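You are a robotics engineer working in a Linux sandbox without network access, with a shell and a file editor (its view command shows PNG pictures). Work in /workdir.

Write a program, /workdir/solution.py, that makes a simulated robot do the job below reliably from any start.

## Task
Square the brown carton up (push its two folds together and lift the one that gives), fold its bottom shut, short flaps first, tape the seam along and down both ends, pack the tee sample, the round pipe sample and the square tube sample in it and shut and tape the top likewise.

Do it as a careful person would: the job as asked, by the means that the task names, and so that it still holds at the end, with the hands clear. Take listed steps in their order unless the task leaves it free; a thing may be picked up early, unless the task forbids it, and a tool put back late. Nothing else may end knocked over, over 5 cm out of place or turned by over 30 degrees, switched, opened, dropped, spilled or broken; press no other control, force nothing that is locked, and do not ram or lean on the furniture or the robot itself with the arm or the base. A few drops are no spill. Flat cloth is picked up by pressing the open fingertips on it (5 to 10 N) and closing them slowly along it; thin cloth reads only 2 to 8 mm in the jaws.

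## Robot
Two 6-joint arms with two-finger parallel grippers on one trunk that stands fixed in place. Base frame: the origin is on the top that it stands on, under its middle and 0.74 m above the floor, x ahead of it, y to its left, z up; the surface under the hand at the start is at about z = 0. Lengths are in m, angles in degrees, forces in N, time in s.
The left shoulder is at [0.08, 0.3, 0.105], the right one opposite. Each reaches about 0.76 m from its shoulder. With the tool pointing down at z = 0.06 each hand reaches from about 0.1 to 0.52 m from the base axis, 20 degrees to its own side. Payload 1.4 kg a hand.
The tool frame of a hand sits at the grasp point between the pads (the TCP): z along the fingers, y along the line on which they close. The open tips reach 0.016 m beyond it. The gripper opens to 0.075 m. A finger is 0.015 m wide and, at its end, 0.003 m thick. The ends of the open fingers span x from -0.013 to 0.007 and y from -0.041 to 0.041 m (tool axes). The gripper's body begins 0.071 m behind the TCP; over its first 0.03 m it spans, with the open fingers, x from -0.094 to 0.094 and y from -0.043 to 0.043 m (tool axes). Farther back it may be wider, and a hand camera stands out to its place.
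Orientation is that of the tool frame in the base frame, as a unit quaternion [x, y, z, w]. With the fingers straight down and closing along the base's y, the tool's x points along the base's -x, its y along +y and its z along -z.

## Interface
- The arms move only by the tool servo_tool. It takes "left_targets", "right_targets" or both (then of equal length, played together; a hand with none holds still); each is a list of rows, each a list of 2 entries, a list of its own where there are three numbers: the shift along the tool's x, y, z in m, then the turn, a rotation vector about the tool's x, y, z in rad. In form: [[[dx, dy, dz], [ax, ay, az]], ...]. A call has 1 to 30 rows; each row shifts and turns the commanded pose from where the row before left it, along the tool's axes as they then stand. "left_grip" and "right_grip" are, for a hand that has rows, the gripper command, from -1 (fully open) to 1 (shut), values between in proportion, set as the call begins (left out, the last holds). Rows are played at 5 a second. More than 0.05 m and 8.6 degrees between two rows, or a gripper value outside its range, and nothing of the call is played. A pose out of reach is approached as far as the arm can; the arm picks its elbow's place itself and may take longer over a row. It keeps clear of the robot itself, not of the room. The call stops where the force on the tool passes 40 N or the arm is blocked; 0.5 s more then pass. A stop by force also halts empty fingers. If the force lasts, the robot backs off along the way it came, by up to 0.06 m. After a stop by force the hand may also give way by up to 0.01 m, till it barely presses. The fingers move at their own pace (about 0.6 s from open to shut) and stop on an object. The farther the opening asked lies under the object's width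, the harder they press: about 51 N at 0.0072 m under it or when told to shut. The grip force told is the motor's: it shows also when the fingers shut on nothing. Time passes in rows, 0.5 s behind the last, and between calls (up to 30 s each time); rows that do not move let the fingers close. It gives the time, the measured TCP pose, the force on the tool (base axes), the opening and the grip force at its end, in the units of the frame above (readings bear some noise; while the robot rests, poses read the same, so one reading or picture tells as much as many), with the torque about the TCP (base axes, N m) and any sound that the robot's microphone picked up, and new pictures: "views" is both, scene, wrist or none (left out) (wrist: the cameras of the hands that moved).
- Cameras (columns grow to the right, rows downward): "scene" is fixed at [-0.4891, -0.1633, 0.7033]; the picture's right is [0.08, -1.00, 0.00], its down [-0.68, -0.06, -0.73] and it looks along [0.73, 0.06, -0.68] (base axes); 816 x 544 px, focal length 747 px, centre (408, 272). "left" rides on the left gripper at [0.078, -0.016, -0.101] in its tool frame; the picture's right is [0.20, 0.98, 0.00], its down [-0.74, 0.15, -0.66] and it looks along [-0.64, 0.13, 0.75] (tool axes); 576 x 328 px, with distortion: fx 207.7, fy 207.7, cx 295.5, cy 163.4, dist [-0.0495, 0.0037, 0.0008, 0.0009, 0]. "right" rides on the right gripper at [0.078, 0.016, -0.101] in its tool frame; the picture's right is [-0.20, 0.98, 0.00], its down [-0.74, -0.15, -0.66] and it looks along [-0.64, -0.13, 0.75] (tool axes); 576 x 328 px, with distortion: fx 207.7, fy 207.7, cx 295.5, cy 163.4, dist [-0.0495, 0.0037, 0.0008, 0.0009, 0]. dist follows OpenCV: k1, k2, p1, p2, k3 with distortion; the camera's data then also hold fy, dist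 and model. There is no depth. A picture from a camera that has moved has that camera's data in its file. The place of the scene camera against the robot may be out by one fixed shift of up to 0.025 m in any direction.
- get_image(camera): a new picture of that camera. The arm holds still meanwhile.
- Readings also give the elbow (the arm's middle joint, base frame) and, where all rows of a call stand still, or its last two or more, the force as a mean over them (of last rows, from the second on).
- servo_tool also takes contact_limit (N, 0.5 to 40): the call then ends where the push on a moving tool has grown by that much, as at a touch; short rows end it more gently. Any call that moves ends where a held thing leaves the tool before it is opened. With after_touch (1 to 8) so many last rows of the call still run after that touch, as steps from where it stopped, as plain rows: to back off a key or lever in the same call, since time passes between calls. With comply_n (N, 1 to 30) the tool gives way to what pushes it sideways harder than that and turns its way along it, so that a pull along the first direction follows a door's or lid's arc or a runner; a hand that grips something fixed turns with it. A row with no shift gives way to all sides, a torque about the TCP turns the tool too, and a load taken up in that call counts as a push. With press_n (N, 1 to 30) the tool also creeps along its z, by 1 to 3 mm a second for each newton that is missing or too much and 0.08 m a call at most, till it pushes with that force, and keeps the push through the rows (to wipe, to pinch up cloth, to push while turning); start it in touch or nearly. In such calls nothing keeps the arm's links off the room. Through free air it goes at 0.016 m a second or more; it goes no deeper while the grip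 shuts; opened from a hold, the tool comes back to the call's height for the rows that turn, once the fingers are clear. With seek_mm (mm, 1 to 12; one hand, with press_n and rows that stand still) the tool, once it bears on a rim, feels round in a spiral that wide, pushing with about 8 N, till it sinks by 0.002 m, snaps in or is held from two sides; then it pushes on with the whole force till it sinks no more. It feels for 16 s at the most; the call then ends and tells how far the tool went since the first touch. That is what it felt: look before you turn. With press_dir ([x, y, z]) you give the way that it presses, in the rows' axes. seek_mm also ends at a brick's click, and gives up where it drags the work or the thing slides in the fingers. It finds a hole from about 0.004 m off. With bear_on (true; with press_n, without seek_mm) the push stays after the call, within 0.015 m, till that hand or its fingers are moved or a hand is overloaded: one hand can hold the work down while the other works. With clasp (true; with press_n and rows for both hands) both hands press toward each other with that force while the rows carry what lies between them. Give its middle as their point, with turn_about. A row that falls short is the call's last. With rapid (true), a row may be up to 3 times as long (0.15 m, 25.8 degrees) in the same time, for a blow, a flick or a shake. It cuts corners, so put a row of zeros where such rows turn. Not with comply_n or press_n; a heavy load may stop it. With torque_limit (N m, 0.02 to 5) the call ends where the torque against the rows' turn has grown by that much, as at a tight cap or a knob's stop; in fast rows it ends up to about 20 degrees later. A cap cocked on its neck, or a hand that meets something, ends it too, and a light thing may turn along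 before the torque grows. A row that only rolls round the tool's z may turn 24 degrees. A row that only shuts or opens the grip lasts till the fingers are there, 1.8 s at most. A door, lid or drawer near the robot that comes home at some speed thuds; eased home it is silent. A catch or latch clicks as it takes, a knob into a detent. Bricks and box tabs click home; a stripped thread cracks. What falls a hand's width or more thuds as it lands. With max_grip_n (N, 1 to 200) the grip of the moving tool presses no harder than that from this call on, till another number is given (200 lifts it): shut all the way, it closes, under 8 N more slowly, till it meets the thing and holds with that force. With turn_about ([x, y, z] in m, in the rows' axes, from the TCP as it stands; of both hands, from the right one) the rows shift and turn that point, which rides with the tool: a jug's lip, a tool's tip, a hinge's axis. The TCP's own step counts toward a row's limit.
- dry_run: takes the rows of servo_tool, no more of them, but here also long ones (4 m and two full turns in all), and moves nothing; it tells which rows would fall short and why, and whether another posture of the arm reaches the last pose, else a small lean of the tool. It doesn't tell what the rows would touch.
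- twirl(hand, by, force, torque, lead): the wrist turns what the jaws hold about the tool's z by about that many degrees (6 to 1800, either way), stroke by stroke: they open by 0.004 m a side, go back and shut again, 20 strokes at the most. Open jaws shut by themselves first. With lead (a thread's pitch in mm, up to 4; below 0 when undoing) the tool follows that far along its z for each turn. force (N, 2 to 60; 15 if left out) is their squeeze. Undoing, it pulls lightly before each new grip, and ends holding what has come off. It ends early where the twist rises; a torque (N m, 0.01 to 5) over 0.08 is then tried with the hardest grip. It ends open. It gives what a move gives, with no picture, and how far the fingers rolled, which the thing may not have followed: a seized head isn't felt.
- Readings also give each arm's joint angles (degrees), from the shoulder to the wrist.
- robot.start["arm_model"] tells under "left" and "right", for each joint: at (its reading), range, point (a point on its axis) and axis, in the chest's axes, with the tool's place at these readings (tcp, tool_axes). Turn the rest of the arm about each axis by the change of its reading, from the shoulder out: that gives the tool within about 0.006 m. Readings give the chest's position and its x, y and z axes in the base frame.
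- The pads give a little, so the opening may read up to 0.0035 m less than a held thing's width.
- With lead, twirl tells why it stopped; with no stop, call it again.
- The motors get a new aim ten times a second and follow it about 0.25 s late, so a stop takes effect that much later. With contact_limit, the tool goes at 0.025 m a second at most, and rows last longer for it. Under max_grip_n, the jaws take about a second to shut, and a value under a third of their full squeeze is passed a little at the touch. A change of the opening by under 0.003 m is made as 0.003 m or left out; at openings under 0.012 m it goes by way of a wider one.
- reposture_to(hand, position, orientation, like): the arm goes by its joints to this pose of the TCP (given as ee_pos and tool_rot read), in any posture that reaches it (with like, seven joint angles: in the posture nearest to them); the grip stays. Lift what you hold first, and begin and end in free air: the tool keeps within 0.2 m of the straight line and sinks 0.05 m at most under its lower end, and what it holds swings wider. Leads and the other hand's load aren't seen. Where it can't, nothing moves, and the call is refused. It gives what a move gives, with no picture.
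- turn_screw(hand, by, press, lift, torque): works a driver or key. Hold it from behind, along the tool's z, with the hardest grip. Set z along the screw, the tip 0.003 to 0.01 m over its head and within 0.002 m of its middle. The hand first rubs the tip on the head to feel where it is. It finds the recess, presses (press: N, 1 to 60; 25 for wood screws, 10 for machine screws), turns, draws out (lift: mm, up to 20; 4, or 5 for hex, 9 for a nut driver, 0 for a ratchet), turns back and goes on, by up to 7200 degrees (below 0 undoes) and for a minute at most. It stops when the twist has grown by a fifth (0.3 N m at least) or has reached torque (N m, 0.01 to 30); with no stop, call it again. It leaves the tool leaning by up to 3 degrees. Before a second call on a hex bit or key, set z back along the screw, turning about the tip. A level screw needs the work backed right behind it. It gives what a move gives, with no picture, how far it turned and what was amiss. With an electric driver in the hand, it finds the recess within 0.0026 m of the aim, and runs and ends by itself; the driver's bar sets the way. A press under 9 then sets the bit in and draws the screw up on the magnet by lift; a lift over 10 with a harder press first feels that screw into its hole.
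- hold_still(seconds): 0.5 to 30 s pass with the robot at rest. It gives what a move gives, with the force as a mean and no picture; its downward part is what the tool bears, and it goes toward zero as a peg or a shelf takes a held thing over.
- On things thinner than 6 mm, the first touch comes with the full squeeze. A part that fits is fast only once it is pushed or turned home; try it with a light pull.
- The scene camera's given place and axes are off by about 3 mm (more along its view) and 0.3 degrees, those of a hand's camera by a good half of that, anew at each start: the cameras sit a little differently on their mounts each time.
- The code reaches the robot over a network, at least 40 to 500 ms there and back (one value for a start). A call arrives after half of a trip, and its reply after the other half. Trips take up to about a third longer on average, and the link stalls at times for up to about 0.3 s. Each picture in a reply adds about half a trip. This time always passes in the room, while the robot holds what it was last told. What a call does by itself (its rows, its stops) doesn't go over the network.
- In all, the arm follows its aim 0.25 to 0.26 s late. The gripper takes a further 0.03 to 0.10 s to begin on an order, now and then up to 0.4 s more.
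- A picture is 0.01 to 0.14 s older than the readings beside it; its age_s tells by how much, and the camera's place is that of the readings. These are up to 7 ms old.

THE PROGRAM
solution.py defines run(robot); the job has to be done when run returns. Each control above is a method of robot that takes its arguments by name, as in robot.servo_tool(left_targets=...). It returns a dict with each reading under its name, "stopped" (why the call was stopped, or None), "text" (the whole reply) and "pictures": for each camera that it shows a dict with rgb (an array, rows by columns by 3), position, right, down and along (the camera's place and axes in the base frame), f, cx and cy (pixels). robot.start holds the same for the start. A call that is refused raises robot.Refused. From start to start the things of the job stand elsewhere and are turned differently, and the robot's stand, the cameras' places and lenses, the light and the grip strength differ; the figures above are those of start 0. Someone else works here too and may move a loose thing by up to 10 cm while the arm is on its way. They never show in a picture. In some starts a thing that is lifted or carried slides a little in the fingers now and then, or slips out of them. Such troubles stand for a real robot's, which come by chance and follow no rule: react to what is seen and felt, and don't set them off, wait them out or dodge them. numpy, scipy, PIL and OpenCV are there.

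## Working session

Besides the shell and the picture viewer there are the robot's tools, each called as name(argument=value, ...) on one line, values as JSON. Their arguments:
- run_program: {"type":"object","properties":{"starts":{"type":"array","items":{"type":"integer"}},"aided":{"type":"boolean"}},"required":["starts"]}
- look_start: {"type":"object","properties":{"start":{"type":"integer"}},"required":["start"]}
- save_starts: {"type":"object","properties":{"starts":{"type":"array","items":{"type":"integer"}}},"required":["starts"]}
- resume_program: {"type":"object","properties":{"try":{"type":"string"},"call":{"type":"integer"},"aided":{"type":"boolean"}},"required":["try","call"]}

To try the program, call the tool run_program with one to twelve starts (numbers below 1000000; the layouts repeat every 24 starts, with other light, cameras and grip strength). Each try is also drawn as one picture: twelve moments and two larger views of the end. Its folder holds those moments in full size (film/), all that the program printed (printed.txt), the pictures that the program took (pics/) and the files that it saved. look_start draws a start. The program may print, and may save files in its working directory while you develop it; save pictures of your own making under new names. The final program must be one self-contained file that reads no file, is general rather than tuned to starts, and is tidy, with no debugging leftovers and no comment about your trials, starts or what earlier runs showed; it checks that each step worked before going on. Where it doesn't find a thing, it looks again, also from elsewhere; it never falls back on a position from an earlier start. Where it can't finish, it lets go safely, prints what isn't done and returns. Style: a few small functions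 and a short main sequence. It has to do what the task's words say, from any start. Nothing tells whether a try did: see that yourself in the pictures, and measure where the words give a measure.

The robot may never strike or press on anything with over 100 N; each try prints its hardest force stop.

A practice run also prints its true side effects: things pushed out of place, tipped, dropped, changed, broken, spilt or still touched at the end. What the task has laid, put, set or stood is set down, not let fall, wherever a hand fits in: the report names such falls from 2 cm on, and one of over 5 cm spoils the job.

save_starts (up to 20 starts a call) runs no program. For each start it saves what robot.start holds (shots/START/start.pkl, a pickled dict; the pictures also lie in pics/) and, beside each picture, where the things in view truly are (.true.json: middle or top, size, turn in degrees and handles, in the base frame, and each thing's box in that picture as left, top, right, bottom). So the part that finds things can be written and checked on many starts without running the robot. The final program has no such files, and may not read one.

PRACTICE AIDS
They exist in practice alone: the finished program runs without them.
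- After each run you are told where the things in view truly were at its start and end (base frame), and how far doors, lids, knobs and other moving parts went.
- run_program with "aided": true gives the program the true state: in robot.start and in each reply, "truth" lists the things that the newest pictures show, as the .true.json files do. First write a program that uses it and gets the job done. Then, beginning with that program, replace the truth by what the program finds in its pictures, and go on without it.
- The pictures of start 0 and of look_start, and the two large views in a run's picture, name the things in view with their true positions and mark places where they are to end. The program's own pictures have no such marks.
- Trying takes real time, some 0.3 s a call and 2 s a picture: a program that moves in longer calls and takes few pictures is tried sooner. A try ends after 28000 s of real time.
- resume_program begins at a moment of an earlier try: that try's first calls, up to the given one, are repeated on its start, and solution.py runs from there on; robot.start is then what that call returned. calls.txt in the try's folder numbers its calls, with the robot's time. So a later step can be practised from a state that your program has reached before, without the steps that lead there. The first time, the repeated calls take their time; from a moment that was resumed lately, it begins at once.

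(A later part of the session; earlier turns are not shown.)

```bash
cd /workdir; cat dev/harness.py dev/mock.py dev/mock_more.py dev/j1.py dev/lib.py dev/vis.py dev/sub.py dev/pr.sh
```

```text
# ---- development harness (not part of the final program)
import pickle,time,base64,zlib,traceback
np.set_printoptions(precision=4,suppress=True,linewidth=200)
def I(v): return '('+','.join(str(int(round(x))) for x in v)+')'
MM=V(1000,1000,1)
def pack(o):
    if isinstance(o,Thing): return ('THING',type(o).__name__,{k:pack(v) for k,v in o.__dict__.items() if k not in('shapes',)})
    if isinstance(o,dict): return {k:pack(v) for k,v in o.items()}
    if isinstance(o,list): return [pack(v) for v in o]
    return o
def unpack(o):
    if isinstance(o,tuple) and len(o)==3 and isinstance(o[0],str) and o[0]=='THING': t=globals()[o[1]].__new__(globals()[o[1]]);t.__dict__.update(unpack(o[2]));return t
    if isinstance(o,dict): return {k:unpack(v) for k,v in o.items()}
    if isinstance(o,list): return [unpack(v) for v in o]
    return o
class Dev(Job):
    def __init__(s,robot,state=None):
        Job.__init__(s,robot);s.n=0;s.truth={};s._log=[];s._views=[];s._marks={}
        if state: state.pop('r',0);state.pop('seen',0);s.__dict__.update(unpack(state));BASE.update({h:BUILT[h]+s.fix[SLOT[h]+6:][:3] for h in BASE})
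        s.note(s.now)
    def note(s,r):
        s._seen={t['name']:t for t in r.get('truth',[]) or []};s.truth.update(s._seen)
    def snap(s):
        d=pack({k:v for k,v in s.__dict__.items() if k not in('robot','now') and not k.startswith('_')})
        d['seen']=s._seen;d['r']={k:v for k,v in s.now.items() if k not in('pictures','truth','text')};return pickle.loads(pickle.dumps(d))
    def mark(s,name): s._marks[name]=s.snap();print(f'== {name} @{s.n} t{s.now["time"]:.0f}',carton_state(s))
    def call(s,control,**a):
        r=Job.call(s,control,**a);s.n+=1;s.note(r)
        msg=[l for l in r.get('text','').split('\n') if 'out of reach' in l or 'stopped' in l or 'sound' in l or 'heard' in l]
        if msg: print(f'   >>#{s.n}',[l[:40]+'..'+l[-110:] if len(l)>160 else l for l in msg])
        d=s.snap();s._log.append({k:d[k] for k in('n','seen','r','goal','fix','push')});return r
    def view(s,name,picture):
        v=Job.view(s,name,picture);v.n=s.n
        if SAVE: s._views.append((s.n,name,dict(picture,rgb=cv2.imencode('.png',picture['rgb'])[1]),s.snap()))
        return v
    def play(s,paths,grips=(),**o):
        for h,p in paths.items():
            q,m=ik(h,p)
            if m.min()<0: print('! reach',h,I(q[m.argmin()]),round(m.min(),1),int(m.argmin()),len(p))
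            c=s.room(h,q,skip=[k for k in s.solids if k!='leaflet']+['arm'],tips=.05).min()
            if c<-.005: print(f'! room #{s.n}',h,round(c,3))
        Job.play(s,paths,grips,**o)
    def force(s,h): return np.array(s.now.get(h+'_mean force',s.now[h+'_wrist_force']))
    def say(s,tag,*hs):
        print(f'#{s.n} {tag}',*[f'|{h[0]} p{I(s.pose(h)[:3,3]*1000)} e{I((s.pose(h)-s.goal[h])[:3,3]*1000)} a{I(deg(rotvec(s.pose(h)[:3,:3]@s.goal[h][:3,:3].T)))} F{I(s.force(h))} g{s.gap(h)*1000:.0f}' for h in hs],carton_state(s))
SAVE=True
def part(b,n): return b._seen.get(('brown carton '+n).strip())
def W(b):
    for k in('left','right','back'):
        t=part(b,k+' wall')
        if t: return 180-t['now'] if k=='back' else t['now']
    return 90
def cpose(b):
    """true pose of the carton: origin mid of the walls, x to the right wall, y to the top, z to the back wall"""
    w=rad(W(b));s=V(np.cos(w),0,np.sin(w));n=V(s[2],0,-s[0])
    Q={'left wall':(V(-.11,0,0)-n*.002,n),'right wall':(V(.11,0,0)+n*.002,-n),'back wall':(s*.075+V(0,0,.002),V(0,0,-1)),'':(-s*.075-V(0,0,.002),V(0,0,1))};P={k:v[0] for k,v in Q.items()}
    for w,(p,n) in Q.items():
        w=w.split(' ')[0] or 'front'
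        for e,k in(('top',1),('bottom',-1)):
            t=part(b,f'{w} {e} flap')
            if t: a=rad(t['now']);P[f'{w} {e} flap']=p+n*.0375*np.sin(a)+V(0,k*((.0465 if w in('left','right') else .0505)+.0375*np.cos(a)),0)
    K=[k for k in P if part(b,k)]
    if len(K)<3: return None
    A=np.array([P[k] for k in K],float);B=np.array([part(b,k)['centre'] for k in K])
    r=Rotation.align_vectors(B-B.mean(0),A-A.mean(0))[0].as_matrix();return T(B.mean(0)-r@A.mean(0),r)
def carton_state(b):
    if 'MOCK' in globals() or not b._seen: return ''
    g=lambda n:(f"{part(b,n)['now']:.0f}" if part(b,n) else '?');o=f'W{W(b):.1f}'
    for e in('bottom','top'):
        f='/'.join(g(f'{w} {e} flap') for w in('left','right','front','back'))
        if f.strip('-0?/'): o+=' '+e[0].upper()+f
    M=cpose(b)
    if M is not None: o+=f" C{I(M[:3,3]*1000)}{I(Rotation.from_matrix(M[:3,:3]).as_euler('ZYX',degrees=True))}"
    return o
def true_x(b,t):
    if t.name=='carton':
        M=cpose(b)
        if M is None: return None
        p=M[:3,3]-(0 if t.height else M[:3,0]*.075*np.cos(rad(W(b))));return V(*p[:2],yaw_of(M),W(b))
    k=[v for n,v in b._seen.items() if t.name in n and not t.name=='carton']
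    return V(*k[0]['centre'][:2],k[0].get('yaw',0)) if k else None
_find=find
def find(b,t,views,*a,**k):
    t0=time.time();ok=_find(b,t,views,*a,**k);x=true_x(b,t)
    if VERB: print(f'#{b.n} find {t.name} {len(views)}v {t.share:.2f} {I(t.x*np.r_[MM,[1]*(len(t.x)-3)]) if t.name=="carton" else I(t.x*MM)}','' if x is None else f'err {I((t.x[:2]-x[:2])*1000)}{np.round(wrap(t.x[2:len(x)]-x[2:]),1)}',f'{time.time()-t0:.1f}s')
    return ok
VERB=True
def run(robot):
    st=None
    if 'STATES' in globals():
        S=[pickle.loads(zlib.decompress(base64.b64decode(x))) for x in STATES];st=min(S,key=lambda s:abs(s['r']['time']-robot.start['time'])+norm(np.subtract(s['r']['right_ee_pos'],robot.start['right_ee_pos'])))
    b=Dev(robot,st)
    try: job(b)
    except Trouble as e: print('TROUBLE',e,[f'{f.name}:{f.lineno}' for f in traceback.extract_tb(e.__traceback__)][1:-1])
    except Exception: print(traceback.format_exc())
    b.mark('end');pickle.dump({'log':b._log,'views':b._views,'marks':b._marks},open('log.pkl','wb'));print('\n'+' '*2500)
# kinematic stand-in: catches crashes, reach and self-collision before a real run.  mock.py START[,START..] [v]
import sys,io,contextlib,os,json;os.chdir('/tmp')
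G={'__name__':'sol','MOCK':1};exec(open('/workdir/solution.py').read(),G);globals().update({k:v for k,v in G.items() if k!='__name__'})
LAYOUT=pickle.load(open('/workdir/dev/layouts.pkl','rb'))
class Mock:
    class Refused(Exception): pass
    def __init__(s,k):
        s.start=pickle.load(open(f'/workdir/shots/{k%24}/start.pkl','rb'));s.pics=s.start['pictures']
        s.cmd={h:T(s.start[h+'_ee_pos'],Rotation.from_quat(s.start[h+'_tool_rot']).as_matrix()) for h in BASE}
        if 'STATES' in G:
            st=[pickle.loads(zlib.decompress(base64.b64decode(x))) for x in G['STATES']];st=min(st,key=lambda a:norm(a['leaflet'][2]['x'][:2]-LAYOUT[k%24]['leaflet'][:2]));s.cmd=st['sent'];s.start=dict(st['r'],pictures=s.pics)
        s.r=dict(s.start,text='',stopped=None)
    def servo_tool(s,views=None,**a):
        s.r=r=dict(s.r)
        for h in BASE:
            for d,w in a.get(h+'_targets',[]): s.cmd[h]=s.cmd[h]@T(d,rot(w))
            M=s.cmd[h];r[h+'_ee_pos']=M[:3,3];r[h+'_tool_rot']=Rotation.from_matrix(M[:3,:3]).as_quat()
            if h+'_grip' in a: r[h+'_finger_gap']=.0375*(1-a[h+'_grip'])
        r['time']+=.5+.2*max(len(a.get(h+'_targets',[])) for h in BASE);return r
    def get_image(s,camera): return {'pictures':s.pics}
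def aims(s,h,path):
    if ik(h,path)[1].min()<-2: raise Trouble('reach '+h)
    s.goal[h]=path[-1];return [shift(fk(h,ik(h,M)[0]-s.offsets(h)),BUILT[h]-BASE[h]) for M in path]
Bot.aims=aims;Bot.look=lambda s,*c:[];Bot.view=lambda s,*c:None;Dev.view=Bot.view;Dev.snap=lambda s:dict.fromkeys(('n','seen','r','goal','fix','push'))
def touch(s,h,goal,*a,**k): s.move(h,goal);return goal
Bot.touch=touch
def find(b,t,views,*a,**k):
    if not hasattr(t,'share'): t.x[:3]=LAYOUT[K%24][t.name]
    t.share=1;b.solids[t.name]=t.solids();return True
G['find']=find
if os.path.exists('/workdir/dev/mock_more.py'): exec(open('/workdir/dev/mock_more.py').read())
for K in eval(sys.argv[1]+','):
    o=io.StringIO();t0=time.time()
    with contextlib.redirect_stdout(o): G['run'](Mock(K))
    print('START',K,f'{time.time()-t0:.0f}s')
    for l in o.getvalue().split('\n'):
        if l.strip() and (l[0] not in '#=' or len(sys.argv)>2): print(' ',l[:200])
def chart(b,views):
    ly=LAYOUT[K%24];g=ly['tape gun'];sq=abs(g[2]-5)<1;n=V(1,0,0) if sq else V(.707,.707,0);u=V(n[1],-n[0],0);v0=.68 if sq else n[:2]@g[:2]+.505;u0=u[:2]@g[:2]
    b.solids['wall']=[solid(T(),[-n],[-v0-.04])];b.bare=(CELLS@n<v0)&(CELLS@n>v0-.75)&(CELLS@u<u0+.42)
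    for k,v in ly.items():
        if 'sample' in k or 'insul' in k: b.bare&=norm(CELLS[...,:2]-v[:2],axis=-1)>.045
    b.bare&=outside(CELLS[...,None,:]+Z*.001,.005,b.obstacles(['clutter']))>0
def find_samples(b,views):
    chart(b,views)
    for k in(Tee,Pipe,Tube): t=k(*LAYOUT[K%24][k.name]);t.share=1;b.samples[t.name]=t;b.solids[t.name]=t.solids();glance(b,R,t.pose[:3,3],.5,.22)
G.update(chart=chart,find_samples=find_samples)
def job(b):
    survey(b);print('fix',np.round(b.fix/DOUBT,1));b.mark('survey')
import sys,json,os,glob,pickle,time
for f in sorted(glob.glob('/workdir/src/[a-y]_*.py')): exec(open(f).read())
np.set_printoptions(precision=4,suppress=True,linewidth=200)
def I(v): return '('+','.join(str(int(round(x))) for x in v)+')'
def start(s): return pickle.load(open(f'/workdir/shots/{s}/start.pkl','rb'))
def things(s,c): return {t['name']:t for t in json.load(open(f'/workdir/shots/{s}/pics/000_{c}.true.json'))['things']}
def truth(s): return {**things(s,'scene'),**things(s,'left'),**things(s,'right')}
def loadpic(path):
    p={k:(np.array(v) if isinstance(v,list) else v) for k,v in json.load(open(path[:-4]+'.json')).items()}
    p['rgb']=cv2.imread(path)[:,:,::-1].copy();return p
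def tile(ims,n,path='/workdir/viz/a.png',scale=1):
    h=max(i.shape[0] for i in ims);w=max(i.shape[1] for i in ims)
    ims=[cv2.copyMakeBorder(i,0,h-i.shape[0],0,w-i.shape[1],0) for i in ims]
    while len(ims)%n: ims.append(ims[0]*0)
    o=np.vstack([np.hstack(ims[i:i+n]) for i in range(0,len(ims),n)])
    if scale!=1:o=cv2.resize(o,None,fx=scale,fy=scale,interpolation=cv2.INTER_AREA if scale<1 else cv2.INTER_CUBIC)
    cv2.imwrite(path,o)
LAY=[s for s in range(24) if s!=21]
def campose(p): return T(p['position'],Rotation.from_matrix(np.stack([p['right'],p['down'],p['along']],1)).as_matrix())
def proj(pic,K,P):
    P=xf(inv(K),P);x=P[...,0]/P[...,2];y=P[...,1]/P[...,2]
    if 'dist' in pic:
        k1,k2,p1,p2,k3=pic['dist'];r=x*x+y*y;f=1+k1*r+k2*r*r+k3*r**3
        x,y=x*f+2*p1*x*y+p2*(r+2*x*x),y*f+p1*(r+2*y*y)+2*p2*x*y
    return np.stack([pic['f']*x+pic['cx'],pic.get('fy',pic['f'])*y+pic['cy']],-1)
exec(open('/workdir/dev/lib.py').read())
exec(open('/workdir/dev/harness.py').read())
class Still:
    def __init__(s,r): s.start=r
def load(run): return pickle.load(open(sorted(glob.glob(f'/workdir/runs/{run}*'))[0]+'/log.pkl','rb'))
def revive(snap,fix=None):
    b=Dev(Still(snap['r']),dict(snap));b._seen=snap['seen']
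    if fix is not None: b.fix=fix
    return b
def review(e,fix=None,tints=None):
    n,name,p,snap=e;b=revive(snap,fix)
    if tints: b.tints=tints
    v=Job.view(b,name,dict(p,rgb=cv2.imdecode(p['rgb'],1)));v.n=n;return v
PAL=np.uint8([(200,100,0),(60,120,170),(0,160,255),(0,0,255),(0,255,0),(220,220,220)])
def draw(v,things,zoom=1,crop=False):
    im=np.uint8(255*np.clip(v.rgb[:,:,::-1]/255,0,1)**.8).copy();im[v.robot<9]=im[v.robot<9]*.7
    im=cv2.resize(im,None,fx=zoom,fy=zoom,interpolation=cv2.INTER_CUBIC)
    for t in things:
        keep,mine,uv,out=outline(v,t.shapes,t.poses(t.x))
        if len(keep):
            off,ok=borders(v,uv,out,mine,4)
            for p,o,k in zip(uv,off,ok): cv2.circle(im,tuple(np.int32(((p+.5)*zoom-.5)*8)),10,(0,255,0) if k and abs(o)<2 else (0,0,255),-1,16,3)
    if crop: t=things[0];c=v.pixels(marks(t.shapes,t.poses(t.x)).mean(0))*zoom;im=cv2.getRectSubPix(im,crop,(int(c[0]),int(c[1])))
    cv2.putText(im,f'{v.n}{v.name[0]}',(3,16),0,.6,(0,255,255),2);return im
def sub(f,*pairs):
    f='/workdir/'+f;s=open(f).read()
    for a,b in zip(pairs[::2],pairs[1::2]):
        assert a in s,(f,a[:60]);s=s.replace(a,b)
    open(f,'w').write(s)
#!/bin/bash
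# pr.sh RUN [grep pattern]
for d in /workdir/runs/$1*; do echo "--- $(basename $d)"; grep -v '^\s*$' $d/printed.txt | grep -E "${2:-.}" | cut -c1-${W:-190}; done
```

```bash
cd /workdir; for f in up p9 p11 p10 p12 p21 ; do echo "#### $f"; cat dev/$f.py; done
```

```text
#### up
def stand(b,G):
    if 'MOCK' in globals(): return G
    M=cpose(b);w=rad(W(b));return flat(*M[:2,3],yaw_of(M))
def skew(b): return 0 if 'MOCK' in globals() else 1/np.tan(rad(W(b)))
def flap(S,o,a,H=.177,rho=.05,along=0):
    """point on the outer face of the flap whose wall faces o, and the way to push"""
    o=V(*o,0);e=.11 if o[0] else .077;n=o*np.cos(rad(a))+Z*np.sin(rad(a));t=Z*np.cos(rad(a))-o*np.sin(rad(a))
    return xf(S,o*e+Z*(H-.004*abs(o[0]))+t*rho+n*.004+np.cross(Z,o)*along),-S[:3,:3]@n
def pointing(head,pitch,roll): return rz(head)@ry(pitch)@rx(roll)@FLANGE
def best(b,h,p,heads,pitches,rolls,prefer=0,**kw):
    G=np.array(np.meshgrid(heads,pitches,rolls)).reshape(3,-1);M=T(p,pointing(*G))@TIP
    k=np.minimum(b.fit(h,M,**kw),.025)+prefer*G[1]/1e4;i=k.argmax();print(h,'best',I(G[:,i]),round(k[i]-prefer*G[1,i]/1e4,3),I(ik(h,M[i])[0]));return M[i,:3,:3]
SAG={L:V(0,0,.009),R:V(0,0,.002)}
def standing(b,S,H,ups):
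    b.solids={k:v for k,v in b.solids.items() if not k.startswith('c')};b.solids['carton']=box(S,(-.114,-.08,0),(.114,.08,H+.004))
    for o in ups:
        lo,hi=V(-.114,-.08,H),V(.114,.08,H+.076);k=0 if o[0] else 1
        if o[k]>0: lo[k]=hi[k]-.008
        else: hi[k]=lo[k]+.008
        b.solids[f'c{o}']=box(S,lo,hi)
def cs(b): return [k for k in b.solids if k.startswith('c')]
def choose(b,h,PN,heads,pitches,rolls,**kw):
    G=np.array(np.meshgrid(heads,pitches,rolls)).reshape(3,-1);A=pointing(*G)
    f=np.min([b.fit(h,T(p,A)@TIP,*k,**kw) for p,n,*k in PN],0);c=np.min([A[:,:,2]@n for p,n,*k in PN],0)
    i=(np.minimum(f,.02)+.02*c).argmax();print(h,'choose',I(G[:,i]),round(f[i],3),int(deg(np.arccos(c[i]))),I(ik(h,T(PN[0][0],A[i])@TIP)[0]));return A[i]
def viewpose(b,h,target,way,d=.2,gap=0):
    G=np.array(np.meshgrid(np.arange(-180,180,15),np.arange(-10,90,10),np.arange(-180,180,20))).reshape(3,-1);A=pointing(*G);k=.016 if h==R else -.016
    ray=A@unit((-.42,-k*8,.9));M=T(target-ray*d-A@V(.078,k,-.101),A);c=ray@unit(way);M=M[c>.7];c=c[c>.7]
    f=b.fit(h,M,gap=gap);i=(np.minimum(f,.03)+.03*c).argmax();print('view',round(f[i],3),round(c[i],2));return M[i]
#### p9
def drag(b,G):
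    K={L:T((-.06,.02,.01),ry(-15)@down(90))@TIP,R:T((.10,.03,.013),ry(8)@down(90))@TIP}
    C=cframe(b)
    for h in K: b.travel(h,shift(C@K[h],0,0,.04),grip=1)
    C=cframe(b)
    for h in K: b.goal[h]=b.touch(h,C@K[h]);b.press(h,(0,0,-4))
    for i in range(2):
        C=cframe(b);n=int(max(dist(C,G)[0]/.012,dist(C,G)[1]/3))+1
        b.play({h:[lerp(C,G,(k+1)/n)@inv(C)@b.goal[h] for k in range(n)] for h in K},tag='drag')
        if 'MOCK' in globals(): break
    b.push={L:[],R:[]};b.play({h:line(b.pose(h),shift(b.pose(h),0,0,.04)) for h in K},tag='up')
def fold(th): return V(.11+.15*np.cos(rad(th)),0,.004+.15*np.sin(rad(th)))
def job(b):
    G=T((.205,-.105,0),rz(-60))
    drag(b,G)
    C=G if 'MOCK' in globals() else cframe(b);u=C[:3,0]
    gl=lambda x,z:C@T((x,0,z),rz(-18)@ry(-38)@down(90))@TIP
    gr=lambda x,z,t=28:C@T((x,0,z),ry(t)@down(90))@TIP
    b.travel(R,gr(.28,.04));b.travel(L,gl(-.125,.04))
    b.goal[L]=b.touch(L,gl(-.125,.006));b.press(L,(0,0,-14),'anchor')
    z0=b.touch(R,gr(.28,.002))[2,3]-gr(0,0)[2,3];print('z0',z0)
    b.move(R,gr(.275,z0+.006));b.settle(R)
    M=b.touch(R,gr(.25,z0+.006),far=.04);b.move(R,shift(M,0,0,.001),'in')
    b.press(L,u*8+V(0,0,-14));M=b.goal[R];A=V(-.11,0,.004)
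    for th,f in((2,8),(8,14),(14,18),(20,16),(28,12),(38,9),(50,6),(62,4),(76,3),(90,3)):
        d=C[:3,:3]@(fold(th)-fold(2));b.push[R]=[(-f*(C[:3,:3]@unit(fold(th)-A)),V(0,0,.016))]
        b.move(R,T(M[:3,3]+d,C[:3,:3]@ry(28-th*.4)@down(90)),f'th{th}',ds=.008,wait=1,views='both' if th in(38,90) else 'none')
    b.push[R]=[];g=b.goal[R];b.move(R,shift(g,*(u*.06)),'rel',ds=.01,wait=5,views='scene');b.move(R,b.goal[R],'wait',wait=25)
#### p11
P0=V(0,0,.016)
def W(b): return 180-b.truth['brown carton back wall']['now']
def trial(b,tl,tr,h,fs=(5,10,16,22,28)):
    C=cframe(b);u=C[:3,0];b.quiet=True;b.bias[R]*=0
    gl=lambda x,z:C@T((x,0,z),rz(-18)@ry(-tl)@down(90))@TIP
    gr=lambda x,z:C@T((x,0,z),ry(tr)@down(90))@TIP
    b.play({L:line(b.goal[L],gl(-.116,.035)),R:line(b.goal[R],gr(.28,.03))})
    b.goal[L]=b.touch(L,gl(-.116,.006));b.press(L,(0,0,-14))
    z0=b.touch(R,gr(.28,.0))[2,3]-gr(0,0)[2,3]
    b.move(R,gr(.28,z0+h+.006));b.move(R,gr(.27,z0+h));b.settle(R)
    b.move(R,gr(.25,z0+h),ds=.005);o=[]
    loc=lambda k:xf(inv(C)@b.pose(k),P0)*1000
    for f in fs:
        b.push[L]=[(u*f*.8+V(0,0,-max(14,f*.7)),P0)];b.push[R]=[(-u*f,P0)];b.play({k:[b.goal[k]]*3 for k in(L,R)})
        p=loc(R);o.append(f'F{f} x{p[0]:.0f} z{p[2]-z0*1000:.1f} W{W(b):.1f}')
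        if W(b)>3.5 or p[0]<225: break
    for i in range(2):
        b.move(R,shift(b.goal[R],0,0,.008),ds=.004,wait=1);p=loc(R);o.append(f'up x{p[0]:.0f} z{p[2]-z0*1000:.1f} W{W(b):.1f}')
    print(b.n,tl,tr,h,f'z0 {z0*1000:.1f} L',I(loc(L)),I(b.force(R)),'|'.join(o))
    b.move(R,shift(b.goal[R],0,0,-.016),ds=.004)
    b.push={L:[(V(0,0,-8),P0)],R:[]};b.play({k:[b.goal[k]]*3 for k in(L,R)});b.move(R,shift(b.goal[R],*(u*.03)))
    b.push[L]=[];b.move(L,shift(b.goal[L],*(-u*.01+V(0,0,.02))));print('  after',W(b))
def job(b):
    b.push[L]=[];b.move(L,shift(b.goal[L],0,0,.02))
    for a in((38,28,.009),(46,28,.007),(46,6,.004),(30,6,.004),(30,28,.008),(38,28,.004)):
        trial(b,*a)
#### p10
P0=V(0,0,.016)
def fold(th): return V(.11+.15*np.cos(rad(th)),0,.004+.15*np.sin(rad(th)))
def job(b):
    b.quiet=False;C=cframe(b);u=C[:3,0]
    M=T(b.pose(R)[:3,3]*(1,1,0)+b.goal[R][:3,3]*(0,0,1),b.goal[R][:3,:3]);A=V(-.11,0,.004)
    for th,f in((10,26),(14,24),(20,20),(28,16),(38,12),(50,9),(62,7),(76,5),(90,4)):
        d=C[:3,:3]@(fold(th)-fold(7));b.push[R]=[(-f*(C[:3,:3]@unit(fold(th)-A)),P0)]
        b.push[L]=[(u*f*.8+V(0,0,-max(14,f*.7)),P0)]
        N=T(xf(M,P0)+d,C[:3,:3]@ry(max(28-th*.6,-3))@down(90))@T(-P0)
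        b.play({R:line(b.goal[R],N,.008),L:[b.goal[L]]},tag=f'th{th}',views='both' if th in(38,90) else 'none')
    b.push[R]=[];g=b.goal[R];b.move(R,shift(g,*(u*.06)),'rel',ds=.01,wait=5,views='scene');b.move(R,b.goal[R],'wait',wait=25)
#### p12
P0=V(0,0,.016)
def fold(th): return V(.11+.15*np.cos(rad(th)),0,.004+.15*np.sin(rad(th)))
def W(b):
    N=b.truth_now
    return 180-N['brown carton back wall']['now'] if 'brown carton back wall' in N else N['brown carton left wall']['now']
def cf(b):
    t=b.truth['brown carton'];return T((*t['centre'][:2],0),rz(t['yaw']))
def job(b):
    b.quiet=False;C=cf(b);u=C[:3,0]
    for i in range(4): b.move(R,b.goal[R],'hold',wait=28)
    b.push[R]=[];g=b.goal[R]
    for th in(80,65,50,35,20): b.move(R,shift(g,*(C[:3,:3]@(fold(th)-fold(90))+u*.0003*(90-th))),f'back{th}',ds=.01)
    b.move(R,shift(b.goal[R],*(u*.02+V(0,0,.02))),'wait',wait=25,views='scene')
    C=cf(b);w=W(b);PC=V(0,.008,-.004)
    O=C[:3,:3]@ry(-20)@down(90,15)
    PC[1]*=np.sign((O.T@-u)[1])
    at=lambda th,dx=0:T(xf(C,fold(th)+V(dx+.003,0,.003)),O)@T(-PC)
    b.move(R,at(w,.02),'pre');b.move(R,at(w,0),'at',ds=.005)
    for th,h,n in((w+5,4,2),(55,5,3),(70,5,4),(85,5,7),(88,4,12)):
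        b.push[R]=[(-u*h+V(0,0,-n),PC)];b.play({R:line(b.goal[R],at(th),.008)},tag=f'th{th}')
    b.push[L]=[];b.move(L,shift(b.goal[L],*(-u*.02+V(0,0,.02))),'Lout',views='scene')
    b.travel(L,fk(L,V(-40,-25,110,55,0,0)),'Laway',views='scene')
    for th,h,n in((100,2,10),(115,1,7),(130,0,5),(145,0,4)):
        b.push[R]=[(-u*h+V(0,0,-n),PC)];b.play({R:line(b.goal[R],at(th),.008)},tag=f'th{th}',views='scene' if th>140 else 'none')
    b.push[R]=[]
    for th in(130,115,100,85,70): b.move(R,at(th,.003),f'back{th}',ds=.01)
    b.move(R,shift(b.goal[R],*(u*.02+V(0,0,.02))),'wait',wait=25,views='scene')
#### p21
def cnow(b,G,z):
    if 'MOCK' in globals(): return G
    M=cpose(b);return flat(*M[:2,3],yaw_of(M),z)
def job(b):
    G=T((.335,-.265,.079),rz(-81));y0,z0=.005,.02
    C=T((.287,-.212,.079),rz(-67))
    def both(h,C,d=0): return C@T((-.114-d,y0,z0),rx(70)@ry(116))@TIP if h==L else T(xf(C,(.12+d,y0,z0)),rz(yaw_of(C))@rx(56)@ry(37)@down(-90))@TIP
    u=G[:3,0];b.push={L:[(u*3,END)],R:[(-u*3,END)]}
    b.play({h:[both(h,c) for c in line(C,G,.008,2)] for h in(L,R)});b.push={L:[],R:[]}
    b.play({h:line(b.goal[h],both(h,G,.03),.01) for h in(L,R)},views='scene');b.say('slid')
    C=cnow(b,G,.079);u=C[:3,0];b.solids['carton']=box(C,(-.114,-.126,-.079),(.114,.126,.079))
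    b.travel(R,fk(R,V(-65,25,70,60,0,0)))
    H=V(0,-.05,.077);ps=60
    def pin(B,d=0,phi=0): return B@T(H,rx(-phi))@T((-.04,-.055-d,0),rz(-ps)@frame((0,1,0),(-1,0,0)))@T((0,0,-d))
    t=time.time();b.travel(L,pin(C,.028),grip=0);b.settle(L);b.say(f'pre {time.time()-t:.1f}',L)
    b.move(L,pin(C),.01,views='both');b.say('in',L)
    b.grip(L,1);b.say('grip',L)
    G=T((.33,-.23,.079),rz(-60))
    at=lambda a,d:lerp(C,G,(a/90)**2)@T((0,0,.126*np.sin(rad(a))+.079*np.cos(rad(a))-.079+d),rx(-a))
    b.push[L]=[(V(0,0,1.5),V(0,0,.09))]
    for a in range(0,90,15):
        b.play({L:[pin(at(k,.01*min(1,k/15)),0,25*k/90) for k in range(a+3,a+16,3)]},views='scene' if a%30 else 'none');b.say(f'turn{a+15}',L)
    b.play({L:[pin(at(90,.01-.012*t),0,25*(1-t)) for t in np.linspace(0,1,8)]});b.say('down',L)
    b.push[L]=[];b.grip(L,0);b.move(L,pin(at(90,0),.03),.01,views='scene');b.say('out')
```

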